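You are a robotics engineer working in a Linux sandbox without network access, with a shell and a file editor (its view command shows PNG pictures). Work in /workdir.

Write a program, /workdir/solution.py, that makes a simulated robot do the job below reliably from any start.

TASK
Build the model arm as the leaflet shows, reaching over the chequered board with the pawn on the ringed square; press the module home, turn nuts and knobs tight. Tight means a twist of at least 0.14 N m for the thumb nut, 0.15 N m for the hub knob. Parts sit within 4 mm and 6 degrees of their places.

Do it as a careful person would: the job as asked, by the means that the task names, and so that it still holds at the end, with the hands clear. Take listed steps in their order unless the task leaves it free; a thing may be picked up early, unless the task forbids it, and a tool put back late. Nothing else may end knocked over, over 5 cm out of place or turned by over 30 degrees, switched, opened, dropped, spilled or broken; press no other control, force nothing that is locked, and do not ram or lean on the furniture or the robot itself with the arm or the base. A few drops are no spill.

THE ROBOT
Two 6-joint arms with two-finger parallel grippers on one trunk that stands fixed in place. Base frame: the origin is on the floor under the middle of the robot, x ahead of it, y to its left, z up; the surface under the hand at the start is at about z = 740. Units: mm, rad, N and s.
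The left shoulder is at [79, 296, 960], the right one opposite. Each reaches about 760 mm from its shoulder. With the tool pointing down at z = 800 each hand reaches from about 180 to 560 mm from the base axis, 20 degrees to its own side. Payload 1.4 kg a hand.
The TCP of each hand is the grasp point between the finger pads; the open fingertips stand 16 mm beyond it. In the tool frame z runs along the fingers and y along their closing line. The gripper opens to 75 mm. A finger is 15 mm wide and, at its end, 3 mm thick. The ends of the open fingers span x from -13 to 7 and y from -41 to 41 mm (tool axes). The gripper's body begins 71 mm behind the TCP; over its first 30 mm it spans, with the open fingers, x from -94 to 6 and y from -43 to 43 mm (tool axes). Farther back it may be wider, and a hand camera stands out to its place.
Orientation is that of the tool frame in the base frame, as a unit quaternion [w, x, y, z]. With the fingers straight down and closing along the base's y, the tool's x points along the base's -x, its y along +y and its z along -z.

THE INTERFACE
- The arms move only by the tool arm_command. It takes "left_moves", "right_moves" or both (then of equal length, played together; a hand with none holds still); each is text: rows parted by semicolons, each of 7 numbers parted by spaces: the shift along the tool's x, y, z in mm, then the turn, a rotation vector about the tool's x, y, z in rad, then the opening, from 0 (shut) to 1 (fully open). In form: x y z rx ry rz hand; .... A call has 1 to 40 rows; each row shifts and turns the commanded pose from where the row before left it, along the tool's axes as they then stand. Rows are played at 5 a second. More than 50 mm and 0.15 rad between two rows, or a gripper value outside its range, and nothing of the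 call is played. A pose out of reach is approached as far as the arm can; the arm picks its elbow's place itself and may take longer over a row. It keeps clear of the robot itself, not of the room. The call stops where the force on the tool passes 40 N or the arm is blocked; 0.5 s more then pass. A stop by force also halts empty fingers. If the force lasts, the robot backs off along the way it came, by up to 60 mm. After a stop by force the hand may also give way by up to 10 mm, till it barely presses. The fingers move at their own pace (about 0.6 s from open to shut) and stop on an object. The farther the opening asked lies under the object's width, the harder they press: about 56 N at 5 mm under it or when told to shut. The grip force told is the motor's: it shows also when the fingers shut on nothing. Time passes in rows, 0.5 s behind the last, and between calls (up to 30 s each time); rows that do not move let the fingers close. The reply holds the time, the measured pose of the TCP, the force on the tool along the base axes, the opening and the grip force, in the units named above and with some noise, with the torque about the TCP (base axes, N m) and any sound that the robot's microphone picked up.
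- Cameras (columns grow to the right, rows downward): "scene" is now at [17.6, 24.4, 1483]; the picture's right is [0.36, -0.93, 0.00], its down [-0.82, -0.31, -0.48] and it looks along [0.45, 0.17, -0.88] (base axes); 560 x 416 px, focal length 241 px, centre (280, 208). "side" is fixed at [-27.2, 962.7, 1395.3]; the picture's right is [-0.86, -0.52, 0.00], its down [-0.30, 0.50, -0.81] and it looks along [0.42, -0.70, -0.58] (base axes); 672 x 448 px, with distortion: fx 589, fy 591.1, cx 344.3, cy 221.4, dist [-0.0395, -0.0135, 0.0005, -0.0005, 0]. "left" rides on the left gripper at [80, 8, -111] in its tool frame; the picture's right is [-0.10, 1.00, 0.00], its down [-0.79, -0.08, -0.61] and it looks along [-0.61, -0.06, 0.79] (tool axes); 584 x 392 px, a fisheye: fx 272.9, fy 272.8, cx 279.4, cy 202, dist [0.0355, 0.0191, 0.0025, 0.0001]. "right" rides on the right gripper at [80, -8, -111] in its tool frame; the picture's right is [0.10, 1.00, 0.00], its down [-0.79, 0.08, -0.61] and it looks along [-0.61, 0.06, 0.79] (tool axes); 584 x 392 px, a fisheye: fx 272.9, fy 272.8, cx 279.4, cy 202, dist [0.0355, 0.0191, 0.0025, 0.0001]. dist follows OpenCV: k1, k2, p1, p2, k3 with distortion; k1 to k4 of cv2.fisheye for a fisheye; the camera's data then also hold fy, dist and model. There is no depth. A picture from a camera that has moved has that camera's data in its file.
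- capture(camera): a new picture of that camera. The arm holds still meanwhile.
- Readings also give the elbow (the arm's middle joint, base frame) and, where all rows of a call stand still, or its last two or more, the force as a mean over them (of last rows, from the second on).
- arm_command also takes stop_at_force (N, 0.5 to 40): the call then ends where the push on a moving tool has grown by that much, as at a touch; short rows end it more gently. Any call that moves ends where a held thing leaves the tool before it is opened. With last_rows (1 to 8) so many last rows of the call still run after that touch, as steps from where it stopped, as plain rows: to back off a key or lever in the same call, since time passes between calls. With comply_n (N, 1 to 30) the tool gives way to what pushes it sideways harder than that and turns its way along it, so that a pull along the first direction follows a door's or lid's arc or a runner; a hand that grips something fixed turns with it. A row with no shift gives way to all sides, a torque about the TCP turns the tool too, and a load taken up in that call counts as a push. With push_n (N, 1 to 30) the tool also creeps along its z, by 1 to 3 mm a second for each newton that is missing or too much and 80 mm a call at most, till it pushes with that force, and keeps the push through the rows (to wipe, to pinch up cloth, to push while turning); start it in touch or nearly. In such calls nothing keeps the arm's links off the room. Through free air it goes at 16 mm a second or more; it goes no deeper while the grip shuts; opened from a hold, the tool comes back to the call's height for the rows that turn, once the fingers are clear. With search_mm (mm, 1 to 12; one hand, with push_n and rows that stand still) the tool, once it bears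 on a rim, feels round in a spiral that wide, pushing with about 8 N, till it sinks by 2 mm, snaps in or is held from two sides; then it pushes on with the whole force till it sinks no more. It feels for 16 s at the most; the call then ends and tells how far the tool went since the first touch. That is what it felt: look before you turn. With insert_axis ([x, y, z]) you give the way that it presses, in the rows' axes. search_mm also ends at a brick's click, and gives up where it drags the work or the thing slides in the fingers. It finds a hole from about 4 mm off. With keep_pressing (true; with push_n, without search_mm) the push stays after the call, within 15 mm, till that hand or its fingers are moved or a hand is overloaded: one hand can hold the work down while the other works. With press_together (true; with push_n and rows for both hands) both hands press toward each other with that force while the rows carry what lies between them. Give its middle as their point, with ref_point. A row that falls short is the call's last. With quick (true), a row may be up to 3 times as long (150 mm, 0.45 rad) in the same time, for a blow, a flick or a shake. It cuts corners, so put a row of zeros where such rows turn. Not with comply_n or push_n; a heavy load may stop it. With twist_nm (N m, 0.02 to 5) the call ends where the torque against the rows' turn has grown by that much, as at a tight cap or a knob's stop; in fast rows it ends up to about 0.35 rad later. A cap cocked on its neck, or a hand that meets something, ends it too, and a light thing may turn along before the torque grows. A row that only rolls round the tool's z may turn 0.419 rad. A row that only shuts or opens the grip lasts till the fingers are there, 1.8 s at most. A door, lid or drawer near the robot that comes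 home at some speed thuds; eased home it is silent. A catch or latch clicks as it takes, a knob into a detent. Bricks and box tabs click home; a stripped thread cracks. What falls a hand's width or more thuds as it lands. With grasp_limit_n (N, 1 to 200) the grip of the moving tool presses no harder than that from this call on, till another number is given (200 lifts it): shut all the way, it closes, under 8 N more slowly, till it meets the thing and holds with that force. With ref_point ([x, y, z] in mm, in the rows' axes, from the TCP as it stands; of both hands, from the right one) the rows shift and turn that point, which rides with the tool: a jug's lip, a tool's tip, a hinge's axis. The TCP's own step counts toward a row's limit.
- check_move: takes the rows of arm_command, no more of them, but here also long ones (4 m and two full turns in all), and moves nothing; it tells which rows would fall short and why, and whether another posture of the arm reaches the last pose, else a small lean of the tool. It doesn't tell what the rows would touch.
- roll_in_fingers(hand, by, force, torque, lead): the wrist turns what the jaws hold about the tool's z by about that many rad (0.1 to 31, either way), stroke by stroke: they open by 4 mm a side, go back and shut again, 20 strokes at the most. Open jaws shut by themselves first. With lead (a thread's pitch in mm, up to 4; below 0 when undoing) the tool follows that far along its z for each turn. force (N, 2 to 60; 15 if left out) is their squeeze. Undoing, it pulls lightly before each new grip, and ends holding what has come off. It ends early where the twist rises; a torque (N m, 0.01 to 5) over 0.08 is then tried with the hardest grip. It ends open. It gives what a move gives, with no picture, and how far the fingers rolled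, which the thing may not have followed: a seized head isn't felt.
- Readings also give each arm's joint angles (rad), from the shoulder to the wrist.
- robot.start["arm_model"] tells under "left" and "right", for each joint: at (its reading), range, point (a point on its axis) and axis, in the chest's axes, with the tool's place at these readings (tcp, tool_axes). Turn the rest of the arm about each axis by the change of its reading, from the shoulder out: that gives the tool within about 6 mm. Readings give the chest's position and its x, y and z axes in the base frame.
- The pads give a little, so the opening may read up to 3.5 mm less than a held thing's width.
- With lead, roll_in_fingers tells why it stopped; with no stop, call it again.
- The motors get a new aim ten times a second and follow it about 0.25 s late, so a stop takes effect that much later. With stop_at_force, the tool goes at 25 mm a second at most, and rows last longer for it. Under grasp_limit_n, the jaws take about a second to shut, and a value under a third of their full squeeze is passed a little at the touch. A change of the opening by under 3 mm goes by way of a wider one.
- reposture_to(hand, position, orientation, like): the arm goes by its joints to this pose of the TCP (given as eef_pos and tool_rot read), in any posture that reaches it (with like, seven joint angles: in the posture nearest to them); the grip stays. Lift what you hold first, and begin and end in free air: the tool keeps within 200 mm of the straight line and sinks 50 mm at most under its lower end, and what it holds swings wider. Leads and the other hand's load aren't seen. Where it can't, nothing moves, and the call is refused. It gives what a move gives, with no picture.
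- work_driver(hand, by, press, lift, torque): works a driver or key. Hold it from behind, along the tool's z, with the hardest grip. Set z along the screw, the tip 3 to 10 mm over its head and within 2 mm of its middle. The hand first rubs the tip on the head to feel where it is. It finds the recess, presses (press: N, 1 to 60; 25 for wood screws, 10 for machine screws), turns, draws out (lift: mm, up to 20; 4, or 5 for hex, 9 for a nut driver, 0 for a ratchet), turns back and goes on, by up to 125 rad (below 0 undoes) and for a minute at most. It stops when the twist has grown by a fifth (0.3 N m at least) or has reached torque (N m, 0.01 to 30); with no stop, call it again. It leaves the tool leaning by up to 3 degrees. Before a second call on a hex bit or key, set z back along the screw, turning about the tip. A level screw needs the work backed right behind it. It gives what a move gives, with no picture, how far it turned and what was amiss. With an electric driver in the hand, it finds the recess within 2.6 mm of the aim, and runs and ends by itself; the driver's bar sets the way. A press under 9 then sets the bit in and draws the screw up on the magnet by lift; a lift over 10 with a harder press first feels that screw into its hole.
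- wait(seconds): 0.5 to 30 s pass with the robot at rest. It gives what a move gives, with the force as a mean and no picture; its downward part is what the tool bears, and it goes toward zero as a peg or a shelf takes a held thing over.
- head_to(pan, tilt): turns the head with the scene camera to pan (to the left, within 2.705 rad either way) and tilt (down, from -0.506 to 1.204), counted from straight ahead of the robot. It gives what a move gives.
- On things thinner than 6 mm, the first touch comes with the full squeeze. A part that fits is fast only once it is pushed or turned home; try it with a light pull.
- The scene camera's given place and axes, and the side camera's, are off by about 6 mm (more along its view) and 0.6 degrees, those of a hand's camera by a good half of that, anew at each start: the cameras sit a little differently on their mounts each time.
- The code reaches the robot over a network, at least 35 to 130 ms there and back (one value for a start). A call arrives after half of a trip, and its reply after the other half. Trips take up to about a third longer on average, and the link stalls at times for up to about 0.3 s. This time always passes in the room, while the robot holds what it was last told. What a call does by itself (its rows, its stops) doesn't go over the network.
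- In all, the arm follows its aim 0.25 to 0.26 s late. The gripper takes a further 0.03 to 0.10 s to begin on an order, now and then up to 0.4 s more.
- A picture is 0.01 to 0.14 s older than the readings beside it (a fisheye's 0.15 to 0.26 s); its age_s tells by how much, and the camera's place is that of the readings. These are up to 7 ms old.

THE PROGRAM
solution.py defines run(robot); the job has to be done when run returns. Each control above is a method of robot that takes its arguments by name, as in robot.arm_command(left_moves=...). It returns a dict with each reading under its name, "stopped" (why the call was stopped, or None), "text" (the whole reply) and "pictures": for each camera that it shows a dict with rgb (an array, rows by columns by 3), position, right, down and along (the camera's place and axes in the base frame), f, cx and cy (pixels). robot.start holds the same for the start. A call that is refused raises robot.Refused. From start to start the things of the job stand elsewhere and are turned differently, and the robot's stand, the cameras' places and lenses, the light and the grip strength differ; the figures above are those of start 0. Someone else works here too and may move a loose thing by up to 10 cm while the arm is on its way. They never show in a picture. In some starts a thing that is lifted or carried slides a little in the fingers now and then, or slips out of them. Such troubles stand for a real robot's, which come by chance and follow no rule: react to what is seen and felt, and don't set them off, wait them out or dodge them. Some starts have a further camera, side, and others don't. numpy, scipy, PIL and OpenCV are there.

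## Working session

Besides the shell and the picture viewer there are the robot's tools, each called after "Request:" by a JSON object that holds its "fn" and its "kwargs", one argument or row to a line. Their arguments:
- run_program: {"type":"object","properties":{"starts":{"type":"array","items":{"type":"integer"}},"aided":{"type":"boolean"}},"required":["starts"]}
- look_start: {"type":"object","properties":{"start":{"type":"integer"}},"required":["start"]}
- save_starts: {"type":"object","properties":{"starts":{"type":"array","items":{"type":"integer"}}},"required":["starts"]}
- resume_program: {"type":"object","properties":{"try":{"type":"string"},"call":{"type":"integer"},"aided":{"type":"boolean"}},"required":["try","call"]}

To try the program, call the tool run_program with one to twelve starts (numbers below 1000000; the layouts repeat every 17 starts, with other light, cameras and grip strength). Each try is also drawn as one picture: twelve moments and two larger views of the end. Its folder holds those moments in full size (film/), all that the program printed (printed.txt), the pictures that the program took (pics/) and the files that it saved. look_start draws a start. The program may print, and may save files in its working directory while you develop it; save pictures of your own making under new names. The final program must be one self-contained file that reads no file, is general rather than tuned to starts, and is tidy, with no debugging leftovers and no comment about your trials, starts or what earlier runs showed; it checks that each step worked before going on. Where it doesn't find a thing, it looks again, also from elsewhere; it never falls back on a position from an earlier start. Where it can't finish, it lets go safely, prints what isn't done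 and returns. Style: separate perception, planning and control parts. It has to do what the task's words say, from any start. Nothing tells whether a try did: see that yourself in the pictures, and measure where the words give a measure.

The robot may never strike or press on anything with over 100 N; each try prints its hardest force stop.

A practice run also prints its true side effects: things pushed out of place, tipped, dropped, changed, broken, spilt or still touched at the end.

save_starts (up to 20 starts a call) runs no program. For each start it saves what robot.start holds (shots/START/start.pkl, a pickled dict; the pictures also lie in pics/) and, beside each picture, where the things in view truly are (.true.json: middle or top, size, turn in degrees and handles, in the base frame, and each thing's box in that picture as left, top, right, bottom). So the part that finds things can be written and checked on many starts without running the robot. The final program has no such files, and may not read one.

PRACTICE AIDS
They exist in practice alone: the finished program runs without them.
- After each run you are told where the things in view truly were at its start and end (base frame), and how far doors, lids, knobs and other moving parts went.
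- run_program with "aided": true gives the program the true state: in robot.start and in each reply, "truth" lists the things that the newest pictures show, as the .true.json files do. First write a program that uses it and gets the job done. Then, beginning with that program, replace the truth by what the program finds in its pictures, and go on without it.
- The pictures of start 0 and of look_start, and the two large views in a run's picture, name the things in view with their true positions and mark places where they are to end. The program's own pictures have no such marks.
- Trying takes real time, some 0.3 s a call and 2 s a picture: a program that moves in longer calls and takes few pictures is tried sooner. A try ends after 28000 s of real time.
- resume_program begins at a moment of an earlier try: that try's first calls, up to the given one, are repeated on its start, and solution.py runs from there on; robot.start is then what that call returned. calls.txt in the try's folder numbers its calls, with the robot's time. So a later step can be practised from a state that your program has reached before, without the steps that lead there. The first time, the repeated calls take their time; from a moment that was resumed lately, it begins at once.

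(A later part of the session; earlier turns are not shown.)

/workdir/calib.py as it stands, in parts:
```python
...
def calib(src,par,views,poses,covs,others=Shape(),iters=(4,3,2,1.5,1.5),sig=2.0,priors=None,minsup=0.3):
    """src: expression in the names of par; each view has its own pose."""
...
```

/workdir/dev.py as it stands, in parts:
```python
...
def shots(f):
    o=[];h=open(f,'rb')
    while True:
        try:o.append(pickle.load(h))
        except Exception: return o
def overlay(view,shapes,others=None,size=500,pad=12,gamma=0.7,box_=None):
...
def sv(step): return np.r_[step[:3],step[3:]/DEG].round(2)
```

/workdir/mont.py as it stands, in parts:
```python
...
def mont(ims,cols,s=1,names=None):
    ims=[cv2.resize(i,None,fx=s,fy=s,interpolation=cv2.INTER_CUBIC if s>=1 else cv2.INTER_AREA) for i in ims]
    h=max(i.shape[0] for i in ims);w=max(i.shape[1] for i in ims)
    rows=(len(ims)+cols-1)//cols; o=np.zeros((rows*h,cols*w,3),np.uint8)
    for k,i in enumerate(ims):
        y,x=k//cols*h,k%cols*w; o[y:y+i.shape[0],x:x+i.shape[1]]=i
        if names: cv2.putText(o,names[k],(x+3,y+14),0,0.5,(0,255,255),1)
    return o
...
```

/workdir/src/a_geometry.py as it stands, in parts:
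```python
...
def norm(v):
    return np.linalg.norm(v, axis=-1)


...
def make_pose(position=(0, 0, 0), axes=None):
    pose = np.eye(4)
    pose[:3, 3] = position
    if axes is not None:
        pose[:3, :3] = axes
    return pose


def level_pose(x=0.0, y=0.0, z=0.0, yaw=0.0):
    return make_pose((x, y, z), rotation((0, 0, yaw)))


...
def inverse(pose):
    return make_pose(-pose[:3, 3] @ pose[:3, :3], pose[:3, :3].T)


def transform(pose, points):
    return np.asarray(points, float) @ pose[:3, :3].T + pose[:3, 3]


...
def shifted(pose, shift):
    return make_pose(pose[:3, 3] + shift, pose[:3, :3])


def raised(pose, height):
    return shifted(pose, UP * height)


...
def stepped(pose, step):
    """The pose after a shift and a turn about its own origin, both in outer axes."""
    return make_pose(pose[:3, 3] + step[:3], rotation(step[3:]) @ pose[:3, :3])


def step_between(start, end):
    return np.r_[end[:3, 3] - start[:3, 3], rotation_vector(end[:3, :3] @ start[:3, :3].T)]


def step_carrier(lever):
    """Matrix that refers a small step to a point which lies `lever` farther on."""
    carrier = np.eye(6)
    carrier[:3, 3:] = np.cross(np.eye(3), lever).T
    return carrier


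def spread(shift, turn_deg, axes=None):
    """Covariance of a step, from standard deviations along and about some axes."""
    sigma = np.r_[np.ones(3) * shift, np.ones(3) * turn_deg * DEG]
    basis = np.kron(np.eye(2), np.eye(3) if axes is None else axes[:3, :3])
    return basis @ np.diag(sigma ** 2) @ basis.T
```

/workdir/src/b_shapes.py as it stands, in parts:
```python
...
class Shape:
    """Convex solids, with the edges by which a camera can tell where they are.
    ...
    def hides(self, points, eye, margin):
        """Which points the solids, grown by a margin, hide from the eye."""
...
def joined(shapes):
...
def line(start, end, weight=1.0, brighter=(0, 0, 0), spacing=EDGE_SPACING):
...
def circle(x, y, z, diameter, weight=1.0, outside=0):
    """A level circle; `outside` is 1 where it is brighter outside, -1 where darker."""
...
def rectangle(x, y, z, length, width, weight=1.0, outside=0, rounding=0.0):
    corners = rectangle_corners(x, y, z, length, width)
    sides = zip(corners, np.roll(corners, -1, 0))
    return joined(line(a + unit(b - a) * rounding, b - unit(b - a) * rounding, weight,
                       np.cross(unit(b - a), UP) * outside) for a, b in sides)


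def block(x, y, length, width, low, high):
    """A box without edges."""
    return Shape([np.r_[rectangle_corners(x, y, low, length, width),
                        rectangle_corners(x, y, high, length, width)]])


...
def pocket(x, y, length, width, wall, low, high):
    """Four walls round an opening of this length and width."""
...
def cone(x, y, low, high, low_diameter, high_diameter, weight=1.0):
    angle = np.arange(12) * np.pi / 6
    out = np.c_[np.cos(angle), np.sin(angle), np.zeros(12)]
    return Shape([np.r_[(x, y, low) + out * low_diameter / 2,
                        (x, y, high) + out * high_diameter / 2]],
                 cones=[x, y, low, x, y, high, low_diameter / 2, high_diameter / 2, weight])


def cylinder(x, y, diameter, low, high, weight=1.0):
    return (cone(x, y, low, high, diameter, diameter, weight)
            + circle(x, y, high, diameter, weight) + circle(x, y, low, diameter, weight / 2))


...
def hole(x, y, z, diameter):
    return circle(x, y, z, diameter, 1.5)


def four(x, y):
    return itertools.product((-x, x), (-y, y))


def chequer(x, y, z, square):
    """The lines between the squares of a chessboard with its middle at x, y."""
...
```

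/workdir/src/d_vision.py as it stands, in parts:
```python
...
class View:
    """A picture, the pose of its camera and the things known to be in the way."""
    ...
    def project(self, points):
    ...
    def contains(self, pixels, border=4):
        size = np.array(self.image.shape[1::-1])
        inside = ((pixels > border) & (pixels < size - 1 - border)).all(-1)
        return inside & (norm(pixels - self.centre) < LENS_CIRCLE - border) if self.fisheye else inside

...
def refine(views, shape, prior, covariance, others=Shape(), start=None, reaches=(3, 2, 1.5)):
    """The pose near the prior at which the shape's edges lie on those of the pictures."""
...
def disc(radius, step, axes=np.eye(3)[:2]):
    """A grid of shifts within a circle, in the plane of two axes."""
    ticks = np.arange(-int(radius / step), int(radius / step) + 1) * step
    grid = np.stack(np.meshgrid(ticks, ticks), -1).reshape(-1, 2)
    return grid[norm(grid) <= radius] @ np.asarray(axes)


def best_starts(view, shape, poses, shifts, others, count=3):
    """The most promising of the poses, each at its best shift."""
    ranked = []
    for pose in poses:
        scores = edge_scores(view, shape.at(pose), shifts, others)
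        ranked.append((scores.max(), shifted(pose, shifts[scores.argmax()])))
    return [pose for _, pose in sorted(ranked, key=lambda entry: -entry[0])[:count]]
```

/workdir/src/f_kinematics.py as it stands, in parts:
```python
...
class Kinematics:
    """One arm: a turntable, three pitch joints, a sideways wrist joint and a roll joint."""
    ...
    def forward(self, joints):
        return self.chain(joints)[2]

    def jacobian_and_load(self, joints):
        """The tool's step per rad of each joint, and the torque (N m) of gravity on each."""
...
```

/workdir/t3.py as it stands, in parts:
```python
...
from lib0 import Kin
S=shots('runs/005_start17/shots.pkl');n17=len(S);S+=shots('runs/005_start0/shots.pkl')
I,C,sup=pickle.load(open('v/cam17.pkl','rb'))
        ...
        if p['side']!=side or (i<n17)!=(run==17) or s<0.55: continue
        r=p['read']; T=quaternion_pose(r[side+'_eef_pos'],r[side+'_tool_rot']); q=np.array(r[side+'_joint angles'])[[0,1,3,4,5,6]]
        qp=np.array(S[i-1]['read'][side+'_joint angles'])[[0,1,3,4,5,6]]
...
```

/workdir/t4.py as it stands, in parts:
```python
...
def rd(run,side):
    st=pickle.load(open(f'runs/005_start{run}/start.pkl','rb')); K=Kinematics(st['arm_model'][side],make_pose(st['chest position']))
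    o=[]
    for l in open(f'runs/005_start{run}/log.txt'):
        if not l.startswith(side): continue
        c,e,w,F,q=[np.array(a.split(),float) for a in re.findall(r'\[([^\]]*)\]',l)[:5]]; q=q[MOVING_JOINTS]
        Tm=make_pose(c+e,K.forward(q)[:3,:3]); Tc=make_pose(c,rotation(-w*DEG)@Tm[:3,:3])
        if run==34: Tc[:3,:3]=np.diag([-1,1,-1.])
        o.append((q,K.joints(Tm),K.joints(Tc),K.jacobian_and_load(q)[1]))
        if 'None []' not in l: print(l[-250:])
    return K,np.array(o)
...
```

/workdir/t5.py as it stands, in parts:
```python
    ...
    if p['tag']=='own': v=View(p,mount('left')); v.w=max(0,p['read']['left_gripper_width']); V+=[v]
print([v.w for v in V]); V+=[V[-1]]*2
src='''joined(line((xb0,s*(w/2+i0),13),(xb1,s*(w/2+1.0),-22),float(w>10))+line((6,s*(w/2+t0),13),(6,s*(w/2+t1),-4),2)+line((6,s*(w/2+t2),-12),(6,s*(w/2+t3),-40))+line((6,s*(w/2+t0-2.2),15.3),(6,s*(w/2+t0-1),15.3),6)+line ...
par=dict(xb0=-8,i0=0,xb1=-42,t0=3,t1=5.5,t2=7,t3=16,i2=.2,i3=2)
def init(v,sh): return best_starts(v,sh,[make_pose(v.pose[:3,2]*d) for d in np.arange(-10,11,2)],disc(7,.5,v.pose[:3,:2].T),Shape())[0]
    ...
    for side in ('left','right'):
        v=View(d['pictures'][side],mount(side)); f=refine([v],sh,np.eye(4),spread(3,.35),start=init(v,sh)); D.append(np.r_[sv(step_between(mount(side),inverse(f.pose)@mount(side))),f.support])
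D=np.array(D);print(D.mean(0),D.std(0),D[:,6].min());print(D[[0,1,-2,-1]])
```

```bash
cd /workdir; sed -i 's/^print(\[v.w for v in V\]); V+=/V=[v for v in V if v.w>1]; V+=/; s/t0=3,t1=5.5,t2=7,t3=16,i2=.2,i3=2/t0=4,t1=6.5,t2=8,t3=19,i2=1.2,i3=3/; s/i0=0,/i0=1.3,/; s/w\/2+1.0),-22/w\/2+2.2),-22/; s/(.9,1.5)/(2,2.5)/g' t5.py; python3 t5.py
```

```text
xb0=-4.70(0.66) i0=-0.80(0.11) xb1=-43.08(0.33) t0=3.14(0.06) t1=6.17(0.06) t2=7.65(0.07) t3=19.31(0.07) i2=-0.31(0.16) i3=3.16(0.14) gx=2.56(0.10) gy=0.66(0.03) gz=-5.06(0.18) rx=0.46(0.20) rz=0.39(0.22) | support [0.85 0.86 0.91]
[0.85 0.91 0.86 0.86 0.86 0.86]
[-0.8  -0.26  0.15 -0.06  0.13 -0.06  0.9 ] [2.9  1.91 2.52 0.22 0.17 0.19 0.03] 0.7812370996958934
[[-2.01 -2.22  2.46 -0.52  0.07  0.17  0.94]
 [-1.56  1.66 -0.25  0.28  0.2  -0.07  0.91]
 [ 1.62 -0.13 -4.04  0.1   0.18 -0.16  0.88]
 [-0.91  3.73 -2.11  0.55  0.51 -0.48  0.91]]
```

```bash
cd /workdir; cat > src/c_hand.py <<'E'
# The robot's hand, in its tool frame. A finger's cross-sections are given as z,
# x of the back edge, and y of the inner and outer face beyond half the opening.
FINGER_FRONT = 6.6
FINGER_SECTIONS = ((15.8, -7, 0.3, 3.2), (-8, -29, 0.8, 6.9), (-36, -55, 2, 18.5),
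                   (-58, -92, 2.5, 22), (-72, -92, 2.5, 22))
FINGERTIP = 16.0
FULL_OPENING = 75.0


def hand_shape(opening):
    solids = [[(x, side * (opening / 2 + y), z) for z, back, *faces in pair
               for x in (FINGER_FRONT, back) for y in faces]
              for side in (-1, 1) for pair in itertools.pairwise(FINGER_SECTIONS)]
    return Shape(solids) + block(-43, 0, 102, 90, -101, -58)


def finger_outline(opening):
    """The edges of the fingers that their own camera sees against the table."""
    segments = (((-4.1, -0.8, 13), (-42.5, 2.2, -22), 1), ((6.6, 3.14, 13), (6.6, 6.17, -4), 2),
                ((6.6, 7.65, -12), (6.6, 19.3, -40), 1), ((6.6, 0.94, 15.3), (6.6, 2.14, 15.3), 6))
    apart = np.array([0, opening / 2, 0])
    return joined(line((start + apart) * (1, side, 1), (end + apart) * (1, side, 1), weight)
                  for side in (-1, 1) for start, end, weight in segments)
E
cat > src/e_belief.py <<'E'
# =============================================================================
# Perception: where the hands and the parts are believed to be
# =============================================================================

SIDES = ("left", "right")
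TABLE_Z = 740.0

# How far an arm's true pose may be from its reading, as standard deviations.
JOINT_OFFSET = np.full(6, 2.0) * DEG
JOINT_SAG = np.array([0.01, 0.1, 0.2, 0.8, 0.8, 0.5]) * DEG
JOINT_PLAY = np.array([0.08, 0.03, 0.03, 0.04, 0.06, 0.06]) * DEG
BASE_ERROR = np.r_[6, 6, 5, np.array([0.6, 0.9, 0.5]) * DEG]
LOCAL_ERROR = np.r_[0.6, 0.6, 0.6, np.full(3, 0.13) * DEG]
ARM_ERRORS = np.r_[JOINT_OFFSET, JOINT_SAG, JOINT_PLAY, BASE_ERROR, LOCAL_ERROR]
PLAY_TRAVEL = 0.002


@dataclass
class Posture:
    """An arm as its motors tell it; `play` is the way (-1 to 1) that each joint went last."""
    pose: np.ndarray
    joints: np.ndarray
    play: np.ndarray


class Belief:
    """A Kalman filter over the errors of the arms' readings and the poses of things.

    A thing's pose is kept in the base frame or, if it rides on a hand as a
    camera or a held part does, in that hand's tool frame.
    """

    def __init__(self, kinematics):
        self.kinematics = kinematics
        self.postures, self.poses, self.carriers = {}, {}, {}
        self.errors = {side: np.zeros(len(ARM_ERRORS)) for side in SIDES}
        self.rows = {side: np.arange(len(ARM_ERRORS)) + i * len(ARM_ERRORS)
                     for i, side in enumerate(SIDES)}
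        self.covariance = np.diag(np.tile(ARM_ERRORS, 2) ** 2)
        self._terms = {}

    def _error_terms(self, side, posture):
        arm = self.kinematics[side]
        jacobian, load = arm.jacobian_and_load(posture.joints)
        return np.c_[jacobian, jacobian * load, jacobian * posture.play,
                     step_carrier(posture.pose[:3, 3] - arm.base), np.eye(6)]

    def posture_after(self, side, pose, joints):
        last = self.postures.get(side, Posture(pose, joints, np.zeros(6)))
        return Posture(pose, joints, (last.play + (joints - last.joints) / PLAY_TRAVEL).clip(-1, 1))

    def arm_moved(self, side, pose, joints):
        posture = self.posture_after(side, pose, joints)
        step = step_between(self.postures.get(side, posture).pose, pose)
        travel = norm(step[:3]) + 150 * norm(step[3:])
        kept = np.exp(-travel / 200 - 0.04 * min(travel, 1))
        local = self.rows[side][-6:]
        self.errors[side][-6:] *= kept
        self.covariance[local] *= kept
        self.covariance[:, local] *= kept
        self.covariance[local, local] += (1 - kept ** 2) * LOCAL_ERROR ** 2
        self.postures[side] = posture
        self._terms[side] = self._error_terms(side, posture)

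    def tool(self, side):
        return stepped(self.postures[side].pose, self._terms[side] @ self.errors[side])

    def reading_for(self, side, tool):
        """The pose that the arm will read when its tool truly has this pose."""
        reading = stepped(tool, -self._terms[side] @ self.errors[side])
        for _ in range(2):
            joints = self.kinematics[side].joints(reading)
            if not np.isnan(joints).any():
                terms = self._error_terms(side, self.posture_after(side, reading, joints))
                reading = stepped(tool, -terms @ self.errors[side])
        return reading

    def pose(self, thing):
        side = self.carriers.get(thing)
        return self.tool(side) @ self.poses[thing] if side else self.poses[thing]

    def _rates(self, thing, point):
        """The step of a thing or a hand, referred to a point, per unit of each state."""
        rates = np.zeros((6, len(self.covariance)))
        if thing in SIDES:
            lever = point - self.tool(thing)[:3, 3]
            rates[:, self.rows[thing]] = step_carrier(lever) @ self._terms[thing]
        elif thing is not None:
            side = self.carriers.get(thing)
            axes = self.tool(side)[:3, :3] if side else np.eye(3)
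            rates = self._rates(side, point)
            rates[:, self.rows[thing]] = (step_carrier(point - self.pose(thing)[:3, 3])
                                          @ np.kron(np.eye(2), axes))
        return rates

    def put(self, thing, pose, doubt, moves_with=None, carrier=None):
        """Sets a thing's pose in the base frame; it shares the error of `moves_with`."""
        if thing not in self.rows:
            self.rows[thing] = len(self.covariance) + np.arange(6)
            self.covariance = np.pad(self.covariance, (0, 6))
        frame = self.tool(carrier) if carrier else np.eye(4)
        to_frame = np.kron(np.eye(2), frame[:3, :3].T)
        rates = to_frame @ (self._rates(moves_with, pose[:3, 3]) - self._rates(carrier, pose[:3, 3]))
        rows = self.rows[thing]
        self.covariance[rows] = rates @ self.covariance
        self.covariance[:, rows] = self.covariance @ rates.T
        self.covariance[np.ix_(rows, rows)] += to_frame @ doubt @ to_frame.T
        self.poses[thing], self.carriers[thing] = inverse(frame) @ pose, carrier

    def loosen(self, things, doubt, pivot=None):
        """The things may have moved, as one, by a step with this covariance about a point."""
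        pivot = self.pose(things[0])[:3, 3] if pivot is None else pivot
        effect = np.zeros((len(self.covariance), 6))
        for thing in things:
            side = self.carriers.get(thing)
            axes = self.tool(side)[:3, :3] if side else np.eye(3)
            effect[self.rows[thing]] = (np.kron(np.eye(2), axes.T)
                                        @ step_carrier(self.pose(thing)[:3, 3] - pivot))
        self.covariance += effect @ doubt @ effect.T

    def doubt(self, thing, observer):
        """Covariance of the thing's pose relative to a camera, a hand or another thing."""
        point = self.pose(thing)[:3, 3]
        rates = self._rates(thing, point) - self._rates(observer, point)
        return rates @ self.covariance @ rates.T

    def learn(self, thing, observer, doubt_before, pose, doubt_after):
        """Takes in a better estimate of the thing's pose as the observer finds it."""
        point = self.pose(thing)[:3, 3]
        rates = self._rates(thing, point) - self._rates(observer, point)
        gain = np.linalg.solve(doubt_before, rates @ self.covariance).T
        change = gain @ step_between(self.pose(thing), pose)
        self.covariance -= gain @ (doubt_before - doubt_after) @ gain.T
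        self.covariance = (self.covariance + self.covariance.T) / 2
        for key, rows in self.rows.items():
            if key in SIDES:
                self.errors[key] += change[rows]
            else:
                self.poses[key] = stepped(self.poses[key], change[rows])

    def measure(self, thing, observer, pose, noise):
        """Takes in a measurement of the thing's pose relative to the observer."""
        before = self.doubt(thing, observer) + spread(0.01, 0.01)
        gain = before @ np.linalg.inv(before + noise)
        found = stepped(self.pose(thing), gain @ step_between(self.pose(thing), pose))
        self.learn(thing, observer, before, found, before - gain @ before)
E
cat > t6.py <<'E'
from calib import *
from scipy.optimize import least_squares
st=pickle.load(open('runs/005_start0/start.pkl','rb')); S=shots('runs/005_start0/shots.pkl')
K={s:Kinematics(st['arm_model'][s],make_pose(st['chest position'])) for s in SIDES}
W=Belief(K)
B=box(0,0,309.4,189.4,0,17.5,0.5)+chequer(67,-11,18.1,18)+rectangle(67,-11,18.1,157.6,157.6,1,1)+pocket(-100.4,47.3,41.6,21.6,3.1,18,37.8)+joined(cylinder(-90.3,47.3+k*33,11.6,18,53.5) for k in(-1,1))
def feed(r,s): 
    q=np.array(r[s+'_joint angles'])[MOVING_JOINTS]; W.arm_moved(s,make_pose(r[s+'_eef_pos'],K[s].forward(q)[:3,:3]),q)
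for s in SIDES:
    feed(st,s); v=View(st['pictures'][s]); T=W.tool(s); sh=finger_outline(75)
    i0=best_starts(v,sh,[shifted(T,v.pose[:3,2]*d) for d in np.arange(-10,11,2)],disc(7,.5,v.pose[:3,:2].T),Shape())[0]
    f=refine([v],sh,T,spread(3,.3),start=i0)
    W.put(s+'cam',T@inverse(f.pose)@v.pose,spread(.01,.01),s,s); W.loosen([s+'cam'],spread(.5,.3),T[:3,3])
W.put('b',level_pose(446,176,740,-88*DEG),spread([.3,.3,.01],[.01,.01,.3]))
V={}
for rep in range(2):
  for i,p in enumerate(S):
    s=p['side']; feed(p['read'],s); v=View(p,W.pose(s+'cam')); v.hand=hand_shape(75).at(W.tool(s))
    d=W.doubt('b',s+'cam')+spread(.15,.05); T=W.pose('b')
    sts=[T]+(best_starts(v,B,[stepped(T,np.r_[0,0,0,0,0,a*DEG]) for a in (-2,0,2)],disc(14,1.5),Shape(),1) if d[0,0]>4 else [])
    f=max((refine([v],B,T,d,start=x,reaches=(5,3,2,1.5)) for x in sts),key=lambda f:f.support)
    if f.support>.6 and f.samples>120:
        W.learn('b',s+'cam',d,f.pose,f.covariance)
        if rep==0: print(i,round(f.support,2),sv(step_between(T,f.pose)).round(1),end='; ')
    V[i]=(p['tag'],W.pose(s+'cam'),W.tool(s))
pickle.dump(V,open('v/views0.pkl','wb'))
E
time python3 t6.py
cat > t7.py <<'E'
from calib import *
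st=pickle.load(open('runs/005_start0/start.pkl','rb')); S=shots('runs/005_start0/shots.pkl'); VV=pickle.load(open('v/views0.pkl','rb'))
ALL=[]
for i,p in enumerate(S):
    v=View(p,VV[i][1]); v.hand=hand_shape(75).at(VV[i][2]); ALL.append(v)
T={}
for t in st['truth']: T.setdefault(t['name'],[]).append(level_pose(*t['centre'][:2],t['foot_top_z'][0],t['yaw']*DEG))
T.update(nut=[level_pose(532,388,740)],module=[level_pose(264,312,740,0)],knob=[level_pose(296,-233,740)])
T['servo']=T['shoulder servo']+T['elbow servo']; T['stand']=[raised(T['model gripper'][0],-8)]
M={
'servo':('box(0,0,L,W,0,H)+box(0,0,TL,TW,t0,t1)+cylinder(sx,0,bd,H,bh)+box(sx,0,q,q,bh,qh)+pin(sx,0,ud,qh,uh)+joined(circle(a,b,t1,rd) for a,b in four(ra,rb))',dict(L=40,W=20,H=37,TL=54,TW=18,t0=27,t1=29.5,sx=10,bd=15,bh=44,q=7,qh=52,ud=5,uh=72,rd=4,ra=24,rb=5),0),
'upper arm':('box(c,0,L,W,0,H,rounding=4)+pocket(px,0,pl,pw,pt,H,ph)+hole(0,0,H,d0)+joined(hole(a,b,H,d1) for a,b in four(e,e))+cylinder(wx,0,wd,H,wh)+pin(wx,0,ud,wh,uh)',dict(c=34,L=220,W=30,H=7,px=120,pl=41.5,pw=21.5,pt=3,ph=25,d0=6,d1=5,e=8.5,wx=-60,wd=28,wh=10,ud=7,uh=47),-34),
'forearm':('box(c,0,L,W,0,H,rounding=4)+pocket(px,0,pl,pw,pt,H,ph)+pocket(qx,0,ql,qw,qt,H,qh)+hole(0,0,H,d0)+joined(hole(a,b,H,d1) for a,b in four(e,e))',dict(c=20,L=162,W=28,H=7,px=85,pl=23,pw=17,pt=3,ph=18,qx=-45,ql=24.5,qw=13.5,qt=2.5,qh=18,d0=6,d1=5,e=8.5),-20),
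'driver board':('box(0,0,L,W,0,H,rounding=2)+joined(hole(a,b,H,d1) for a,b in four(ea,eb))+box(hx,hy,hl,hw,H,hh)+box(tx,ty,tl,tw,H,th)+cylinder(cx,cy,cd,H,ch)',dict(L=62,W=42,H=2,d1=5,ea=26,eb=16,hx=9,hy=0,hl=15,hw=7.5,hh=8,tx=-25,ty=0,tl=9,tw=18,th=14,cx=-11,cy=12,cd=8,ch=15),0),
'clamp bar':('box(0,0,W,L,0,H,rounding=5)+hole(0,0,H,d0)+hole(0,e,H,d1)+hole(0,-e,H,d1)',dict(W=25,L=88,H=7,d0=17,e=33,d1=6.4),0),
'servo horn':('cylinder(0,0,D,0,H)+rectangle(0,0,H,q,q,2)+joined(pin(a,b,d,H,h) for a,b in four(e,e))',dict(D=34,H=9,q=8,d=4,h=15,e=8.5),0),
'counterweight':('cylinder(0,0,D,0,H)+hole(0,0,H,d)',dict(D=30,H=15,d=8),0),
'nut':('cylinder(0,0,D,0,H)+hole(0,0,H,d)',dict(D=22,H=12,d=5),0),
'knob':('cylinder(0,0,D,0,H)+hole(0,0,H,d)',dict(D=25,H=15,d=5),0),
'module':('box(0,0,L,W,h,H)+box(0,0,l,v,0,h)+rectangle(px,0,H,pl,pw)',dict(L=24,W=15,h=5,H=17,l=22,v=13,px=0,pl=15,pw=10),0),
'battery pack':('box(0,0,W,L,0,H)+line((-15,b,H),(15,b,H))+line((-15,-b,H),(15,-b,H))',dict(W=32,L=58,H=19,b=11.5),0),
'push rod':('box(0,0,L,W,0,H,rounding=3)+hole(e,0,H,d)+hole(-e,0,H,d)',dict(L=142,W=12,H=7,e=65,d=5.4),0),
'finger servo':('box(0,0,L,W,0,H)+cylinder(x,0,D,H,h)+pin(x,0,d,h,u)',dict(L=23,W=12,H=22,x=0,D=10,h=25,d=4,u=37),0),
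'model gripper':('box(0,0,L,W,b,H)+box(0,0,l,v,55,b)+cylinder(x,0,D,H,h)+pin(x,0,d,h,u)',dict(L=28,W=22,b=75,H=87,l=21,v=15,x=0,D=10,h=90,d=4,u=102),0),
'stand':('box(0,0,L,W,0,H)+box(0,0,l,v,H,h)+rectangle(0,0,h,a,b)+block(0,0,28,22,83,95)+block(0,0,21,15,50,85)',dict(L=60,W=60,H=8,l=40,v=34,h=58,a=24,b=18),0),
'model pawn':('cone(0,0,0,a,D,D)+circle(0,0,0.5,D)+circle(0,0,a,D)+cone(0,0,a+1,b,e,f)+cylinder(0,0,g,b,b+1.5,.5)+cone(0,0,c,h,k,k)+circle(0,0,h,k)',dict(D=14,a=3,b=15,e=10,f=6,g=9.5,c=19,h=22.5,k=9),0),
}
ims=[]
for name in sys.argv[1:] or M:
    src,par,dx=M[name]; sh=eval(src,{**globals(),**par}); V=[];P=[]
    for T0 in T[name]:
        T0=T0@level_pose(dx); c=transform(T0,sh.middle)
        vs=[v for v in ALL if norm(v.eye-c)<(215 if name!='push rod' else 260) and v.contains(v.project(c),25) and not v.hand.hides(c[None],v.eye,5)[0]]
        if name in('nut','knob','module'):
            T0=best_starts(vs[0],sh,[T0@level_pose(yaw=a*DEG) for a in range(0,180,6)],disc(10,.7),Shape())[0]
        T0=refine(vs,sh,T0,spread([2,2,.01],[.01,.01,3]),reaches=(5,4,3,2)).pose
        V+=vs;P+=[T0]*len(vs)
    print(name,len(V),end=': ')
    sh,P,par,sup=calib(src,par,V,P,[spread([.5,.5,.35],[.1,.1,.3])]*len(V),iters=(4,3,3,2,2,1.5,1.5))
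    o=np.argsort([norm(v.eye-T0[:3,3])+ (v.eye[2]-740) for v,T0 in zip(V,P)])
    ims.append(overlay(V[o[0]],[sh.at(P[o[0]])],size=400,pad=8))
cv2.imwrite('v/a.png',mont(ims,4))
E
time python3 t7.py
```

```text
13 0.84 [-5.6  2.  -7.1  1.6 -0.6 -1. ]; 14 0.73 [ 0.2  3.9  2.6 -0.1 -0.3 -0.1]; 17 0.78 [ 3.9  1.8  2.3  0.1 -0.3  0.2]; 18 0.65 [-1.2  0.9  1.4 -0.1  0.2 -0.4]; 21 0.76 [ 0.8  0.2 -0.4  0.1  0.   0.2]; 23 0.79 [ 2.7 -0.8  3.6 -0.  -0.5  0. ]; 24 0.93 [-1.5 -0.6 -0.3  0.2  0.3 -0.2]; 26 0.81 [ 0.5  0.1  1.1 -0.1 -0.1 -0.1]; 27 0.71 [-0.6  0.  -1.4  0.1  0.3  0.3]; 28 0.62 [ 0.5 -0.8 -0.2  0.2 -0.1  0.3]; 30 0.85 [-0.5  0.3  0.4 -0.   0.1 -0. ]; 31 0.86 [ 0.2 -0.1 -0.3  0.1  0.2  0. ]; 32 0.85 [ 0.6 -0.3 -0.6  0.  -0.1  0. ]; 33 0.66 [-0.6 -0.4  1.5  0.1  0.1 -0.2]; 37 0.65 [ 2.1 -1.8  1.9 -0.2  0.2  0. ]; 38 0.82 [ 0.4  1.2 -1.3  0.3  0.1  0. ]; 39 0.92 [-0.4 -0.4  0.9 -0.1  0.1  0.1]; 40 0.8 [ 0.2 -0.4  0.3 -0.2  0.  -0.1]; 41 0.93 [ 1.2 -1.1  1.1  0.  -0.1 -0.1]; 43 0.9 [10.3  1.9  1.2  0.8  1.6 -1.6]; 44 0.79 [ 1.2 -2.8 -0.8 -0.2 -0.2  0.2]; 46 0.87 [ 0.4  0.4 -0.1 -0.1 -0.  -0.2]; 48 0.83 [ 0.5  0.1  2.4  0.1 -0.  -0. ]; 49 0.93 [-0.4  0.1 -0.2 -0.1 -0.1 -0. ]; 50 0.77 [ 0.4 -0.1 -0.8 -0.1  0.  -0.1]; 51 0.96 [ 0.5  0.6  1.5  0.3  0.  -0. ]; 52 0.87 [-1.   0.5  1.4  0.  -0.2  0. ]; 53 0.87 [-0.4 -0.4 -0.1 -0.   0.1 -0.1]; 54 0.92 [ 0.7 -0.1  0.3  0.1  0.  -0. ]; 55 0.95 [ 0.1 -0.3 -0.8 -0.1  0.1 -0. ]; 56 0.87 [ 2.8 -0.8  0.1 -0.   0.1 -0.3]; 57 0.9 [-0.1  0.2  1.  -0.   0.   0. ]; 58 0.95 [ 0.6 -0.3 -0.3 -0.1 -0.1 -0. ]; 59 0.95 [ 0.8  0.2 -0.7 -0.   0.  -0. ]; 60 0.9 [ 0.1  0.   1.2  0.1 -0.   0. ]; 61 0.89 [-0.8  0.4 -0.  -0.   0.1 -0. ]; 62 0.96 [ 0.4 -0.3  0.1  0.  -0.1 -0.1]; 63 0.9 [ 0.3  0.2 -0.1 -0.   0.1  0. ]; 64 0.83 [ 0.6  1.  -0.   0.   0.  -0.1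]; 65 0.92 [-0.1  0.2  0.1  0.   0.  -0. ]; 66 0.96 [ 1.3 -1.2 -0.   0.   0.  -0.2]; 67 0.94 [-0.9  0.5  0.5  0.  -0.   0. ]; 68 0.85 [-0.3  0.4 -0.3 -0.   0.   0. ]; 69 0.93 [ 0.4 -0.3  0.2 -0.  -0.  -0.1]; 71 0.94 [-0.5  0.   0.7  0.  -0.  -0. ]; 72 0.87 [ 0.1  0.2  0.1 -0.  -0.  -0.1]; 73 0.95 [-0.3  0.1  0.1  0.1 -0.   0.1]; 74 0.92 [-0.2  0.2  0.2 -0.  -0.  -0. ]; servo 12: L=39.74(0.06) W=19.97(0.04) H=34.47(0.14) TL=53.88(0.08) TW=17.81(0.10) t0=25.08(0.27) t1=26.02(0.15) sx=9.87(0.03) bd=15.55(0.06) bh=42.20(0.15) q=7.83(0.05) qh=49.81(0.16) ud=5.01(0.06) uh=70.81(0.24) rd=3.13(0.05) ra=23.63(0.04) rb=4.77(0.04) | support [0.64 0.71 0.78]
upper arm 6: c=34.08(0.91) L=219.96(1.79) W=30.98(0.07) H=7.22(0.15) px=119.29(0.15) pl=40.17(0.12) pw=20.38(0.08) pt=3.83(0.05) ph=25.56(0.15) d0=5.27(0.09) d1=4.41(0.05) e=8.45(0.03) wx=-57.98(0.12) wd=29.20(0.10) wh=11.08(0.23) ud=7.89(0.09) uh=44.99(0.38) | support [0.67 0.74 0.78]
forearm 4: c=19.47(0.98) L=162.26(1.80) W=28.83(0.09) H=7.11(0.26) px=84.63(0.17) pl=23.44(0.12) pw=17.50(0.10) pt=2.62(0.05) ph=17.21(0.26) qx=-44.67(0.11) ql=25.77(0.12) qw=14.86(0.08) qt=1.97(0.05) qh=16.16(0.26) d0=5.58(0.10) d1=4.70(0.05) e=8.46(0.03) | support [0.79 0.83 0.86]
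driver board 5: L=61.70(0.10) W=41.67(0.08) H=1.68(0.13) d1=5.02(0.06) ea=25.92(0.05) eb=15.95(0.04) hx=8.05(0.08) hy=-0.06(0.05) hl=15.45(0.15) hw=7.67(0.09) hh=8.43(0.18) tx=-24.31(0.05) ty=-0.09(0.06) tl=8.78(0.07) tw=17.77(0.09) th=14.76(0.16) cx=-11.96(0.07) cy=11.92(0.06) cd=7.16(0.08) ch=13.21(0.20) | support [0.73 0.77 0.82]
clamp bar 7: W=24.63(0.05) L=87.13(0.13) H=6.47(0.11) d0=17.13(0.05) e=32.74(0.06) d1=5.75(0.06) | support [0.83 0.9  0.95]
servo horn 6: D=33.21(0.06) H=8.67(0.11) q=7.75(0.06) d=4.30(0.08) h=14.86(0.18) e=8.32(0.04) | support [0.85 0.87 0.91]
counterweight 6: D=29.79(0.06) H=14.69(0.13) d=8.09(0.07) | support [0.81 0.85 0.91]
nut 5: D=20.24(0.08) H=11.42(0.23) d=4.92(0.10) | support [0.72 0.8  0.88]
knob 5: D=25.07(0.07) H=13.51(0.22) d=5.03(0.09) | support [0.66 0.69 0.74]
module 4: L=21.63(0.10) W=14.48(0.10) h=6.54(0.25) H=18.18(0.27) l=22.44(0.15) v=14.73(0.18) px=0.36(0.07) pl=14.02(0.12) pw=10.10(0.11) | support [0.64 0.68 0.75]
battery pack 1: W=31.76(0.16) L=57.52(0.20) H=18.03(0.27) b=11.70(0.08) | support [0.92 0.92 0.92]
push rod 1: L=142.27(0.82) W=12.09(0.14) H=5.24(1.23) e=65.14(0.36) d=4.77(0.20) | support [0.95 0.95 0.95]
finger servo 7: L=22.91(0.08) W=11.89(0.07) H=22.39(0.17) x=0.06(0.06) D=10.79(0.07) h=25.40(0.18) d=3.78(0.10) u=35.89(0.53) | support [0.65 0.84 0.87]
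model gripper 8: L=27.58(0.07) W=21.67(0.07) b=74.13(0.26) H=87.18(0.22) l=20.10(0.11) v=15.26(0.30) x=-0.01(0.04) D=10.90(0.06) h=90.28(0.22) d=3.96(0.09) u=100.20(0.32) | support [0.58 0.73 0.85]
stand 2: L=60.34(0.30) W=61.42(0.35) H=4.32(0.90) l=39.07(0.17) v=33.19(0.18) h=59.08(0.67) a=24.78(0.20) b=18.63(0.21) | support [0.78 0.79 0.8 ]
model pawn 7: D=13.19(0.07) a=0.09(0.20) b=14.23(0.29) e=12.68(0.50) f=3.30(0.66) g=8.83(0.18) c=19.00(2.00) h=21.70(0.21) k=7.93(0.10) | support [0.66 0.81 0.84]
real	0m5.577s
user	0m5.160s
sys	0m0.306s

real	0m12.688s
user	0m12.295s
sys	0m0.367s
```

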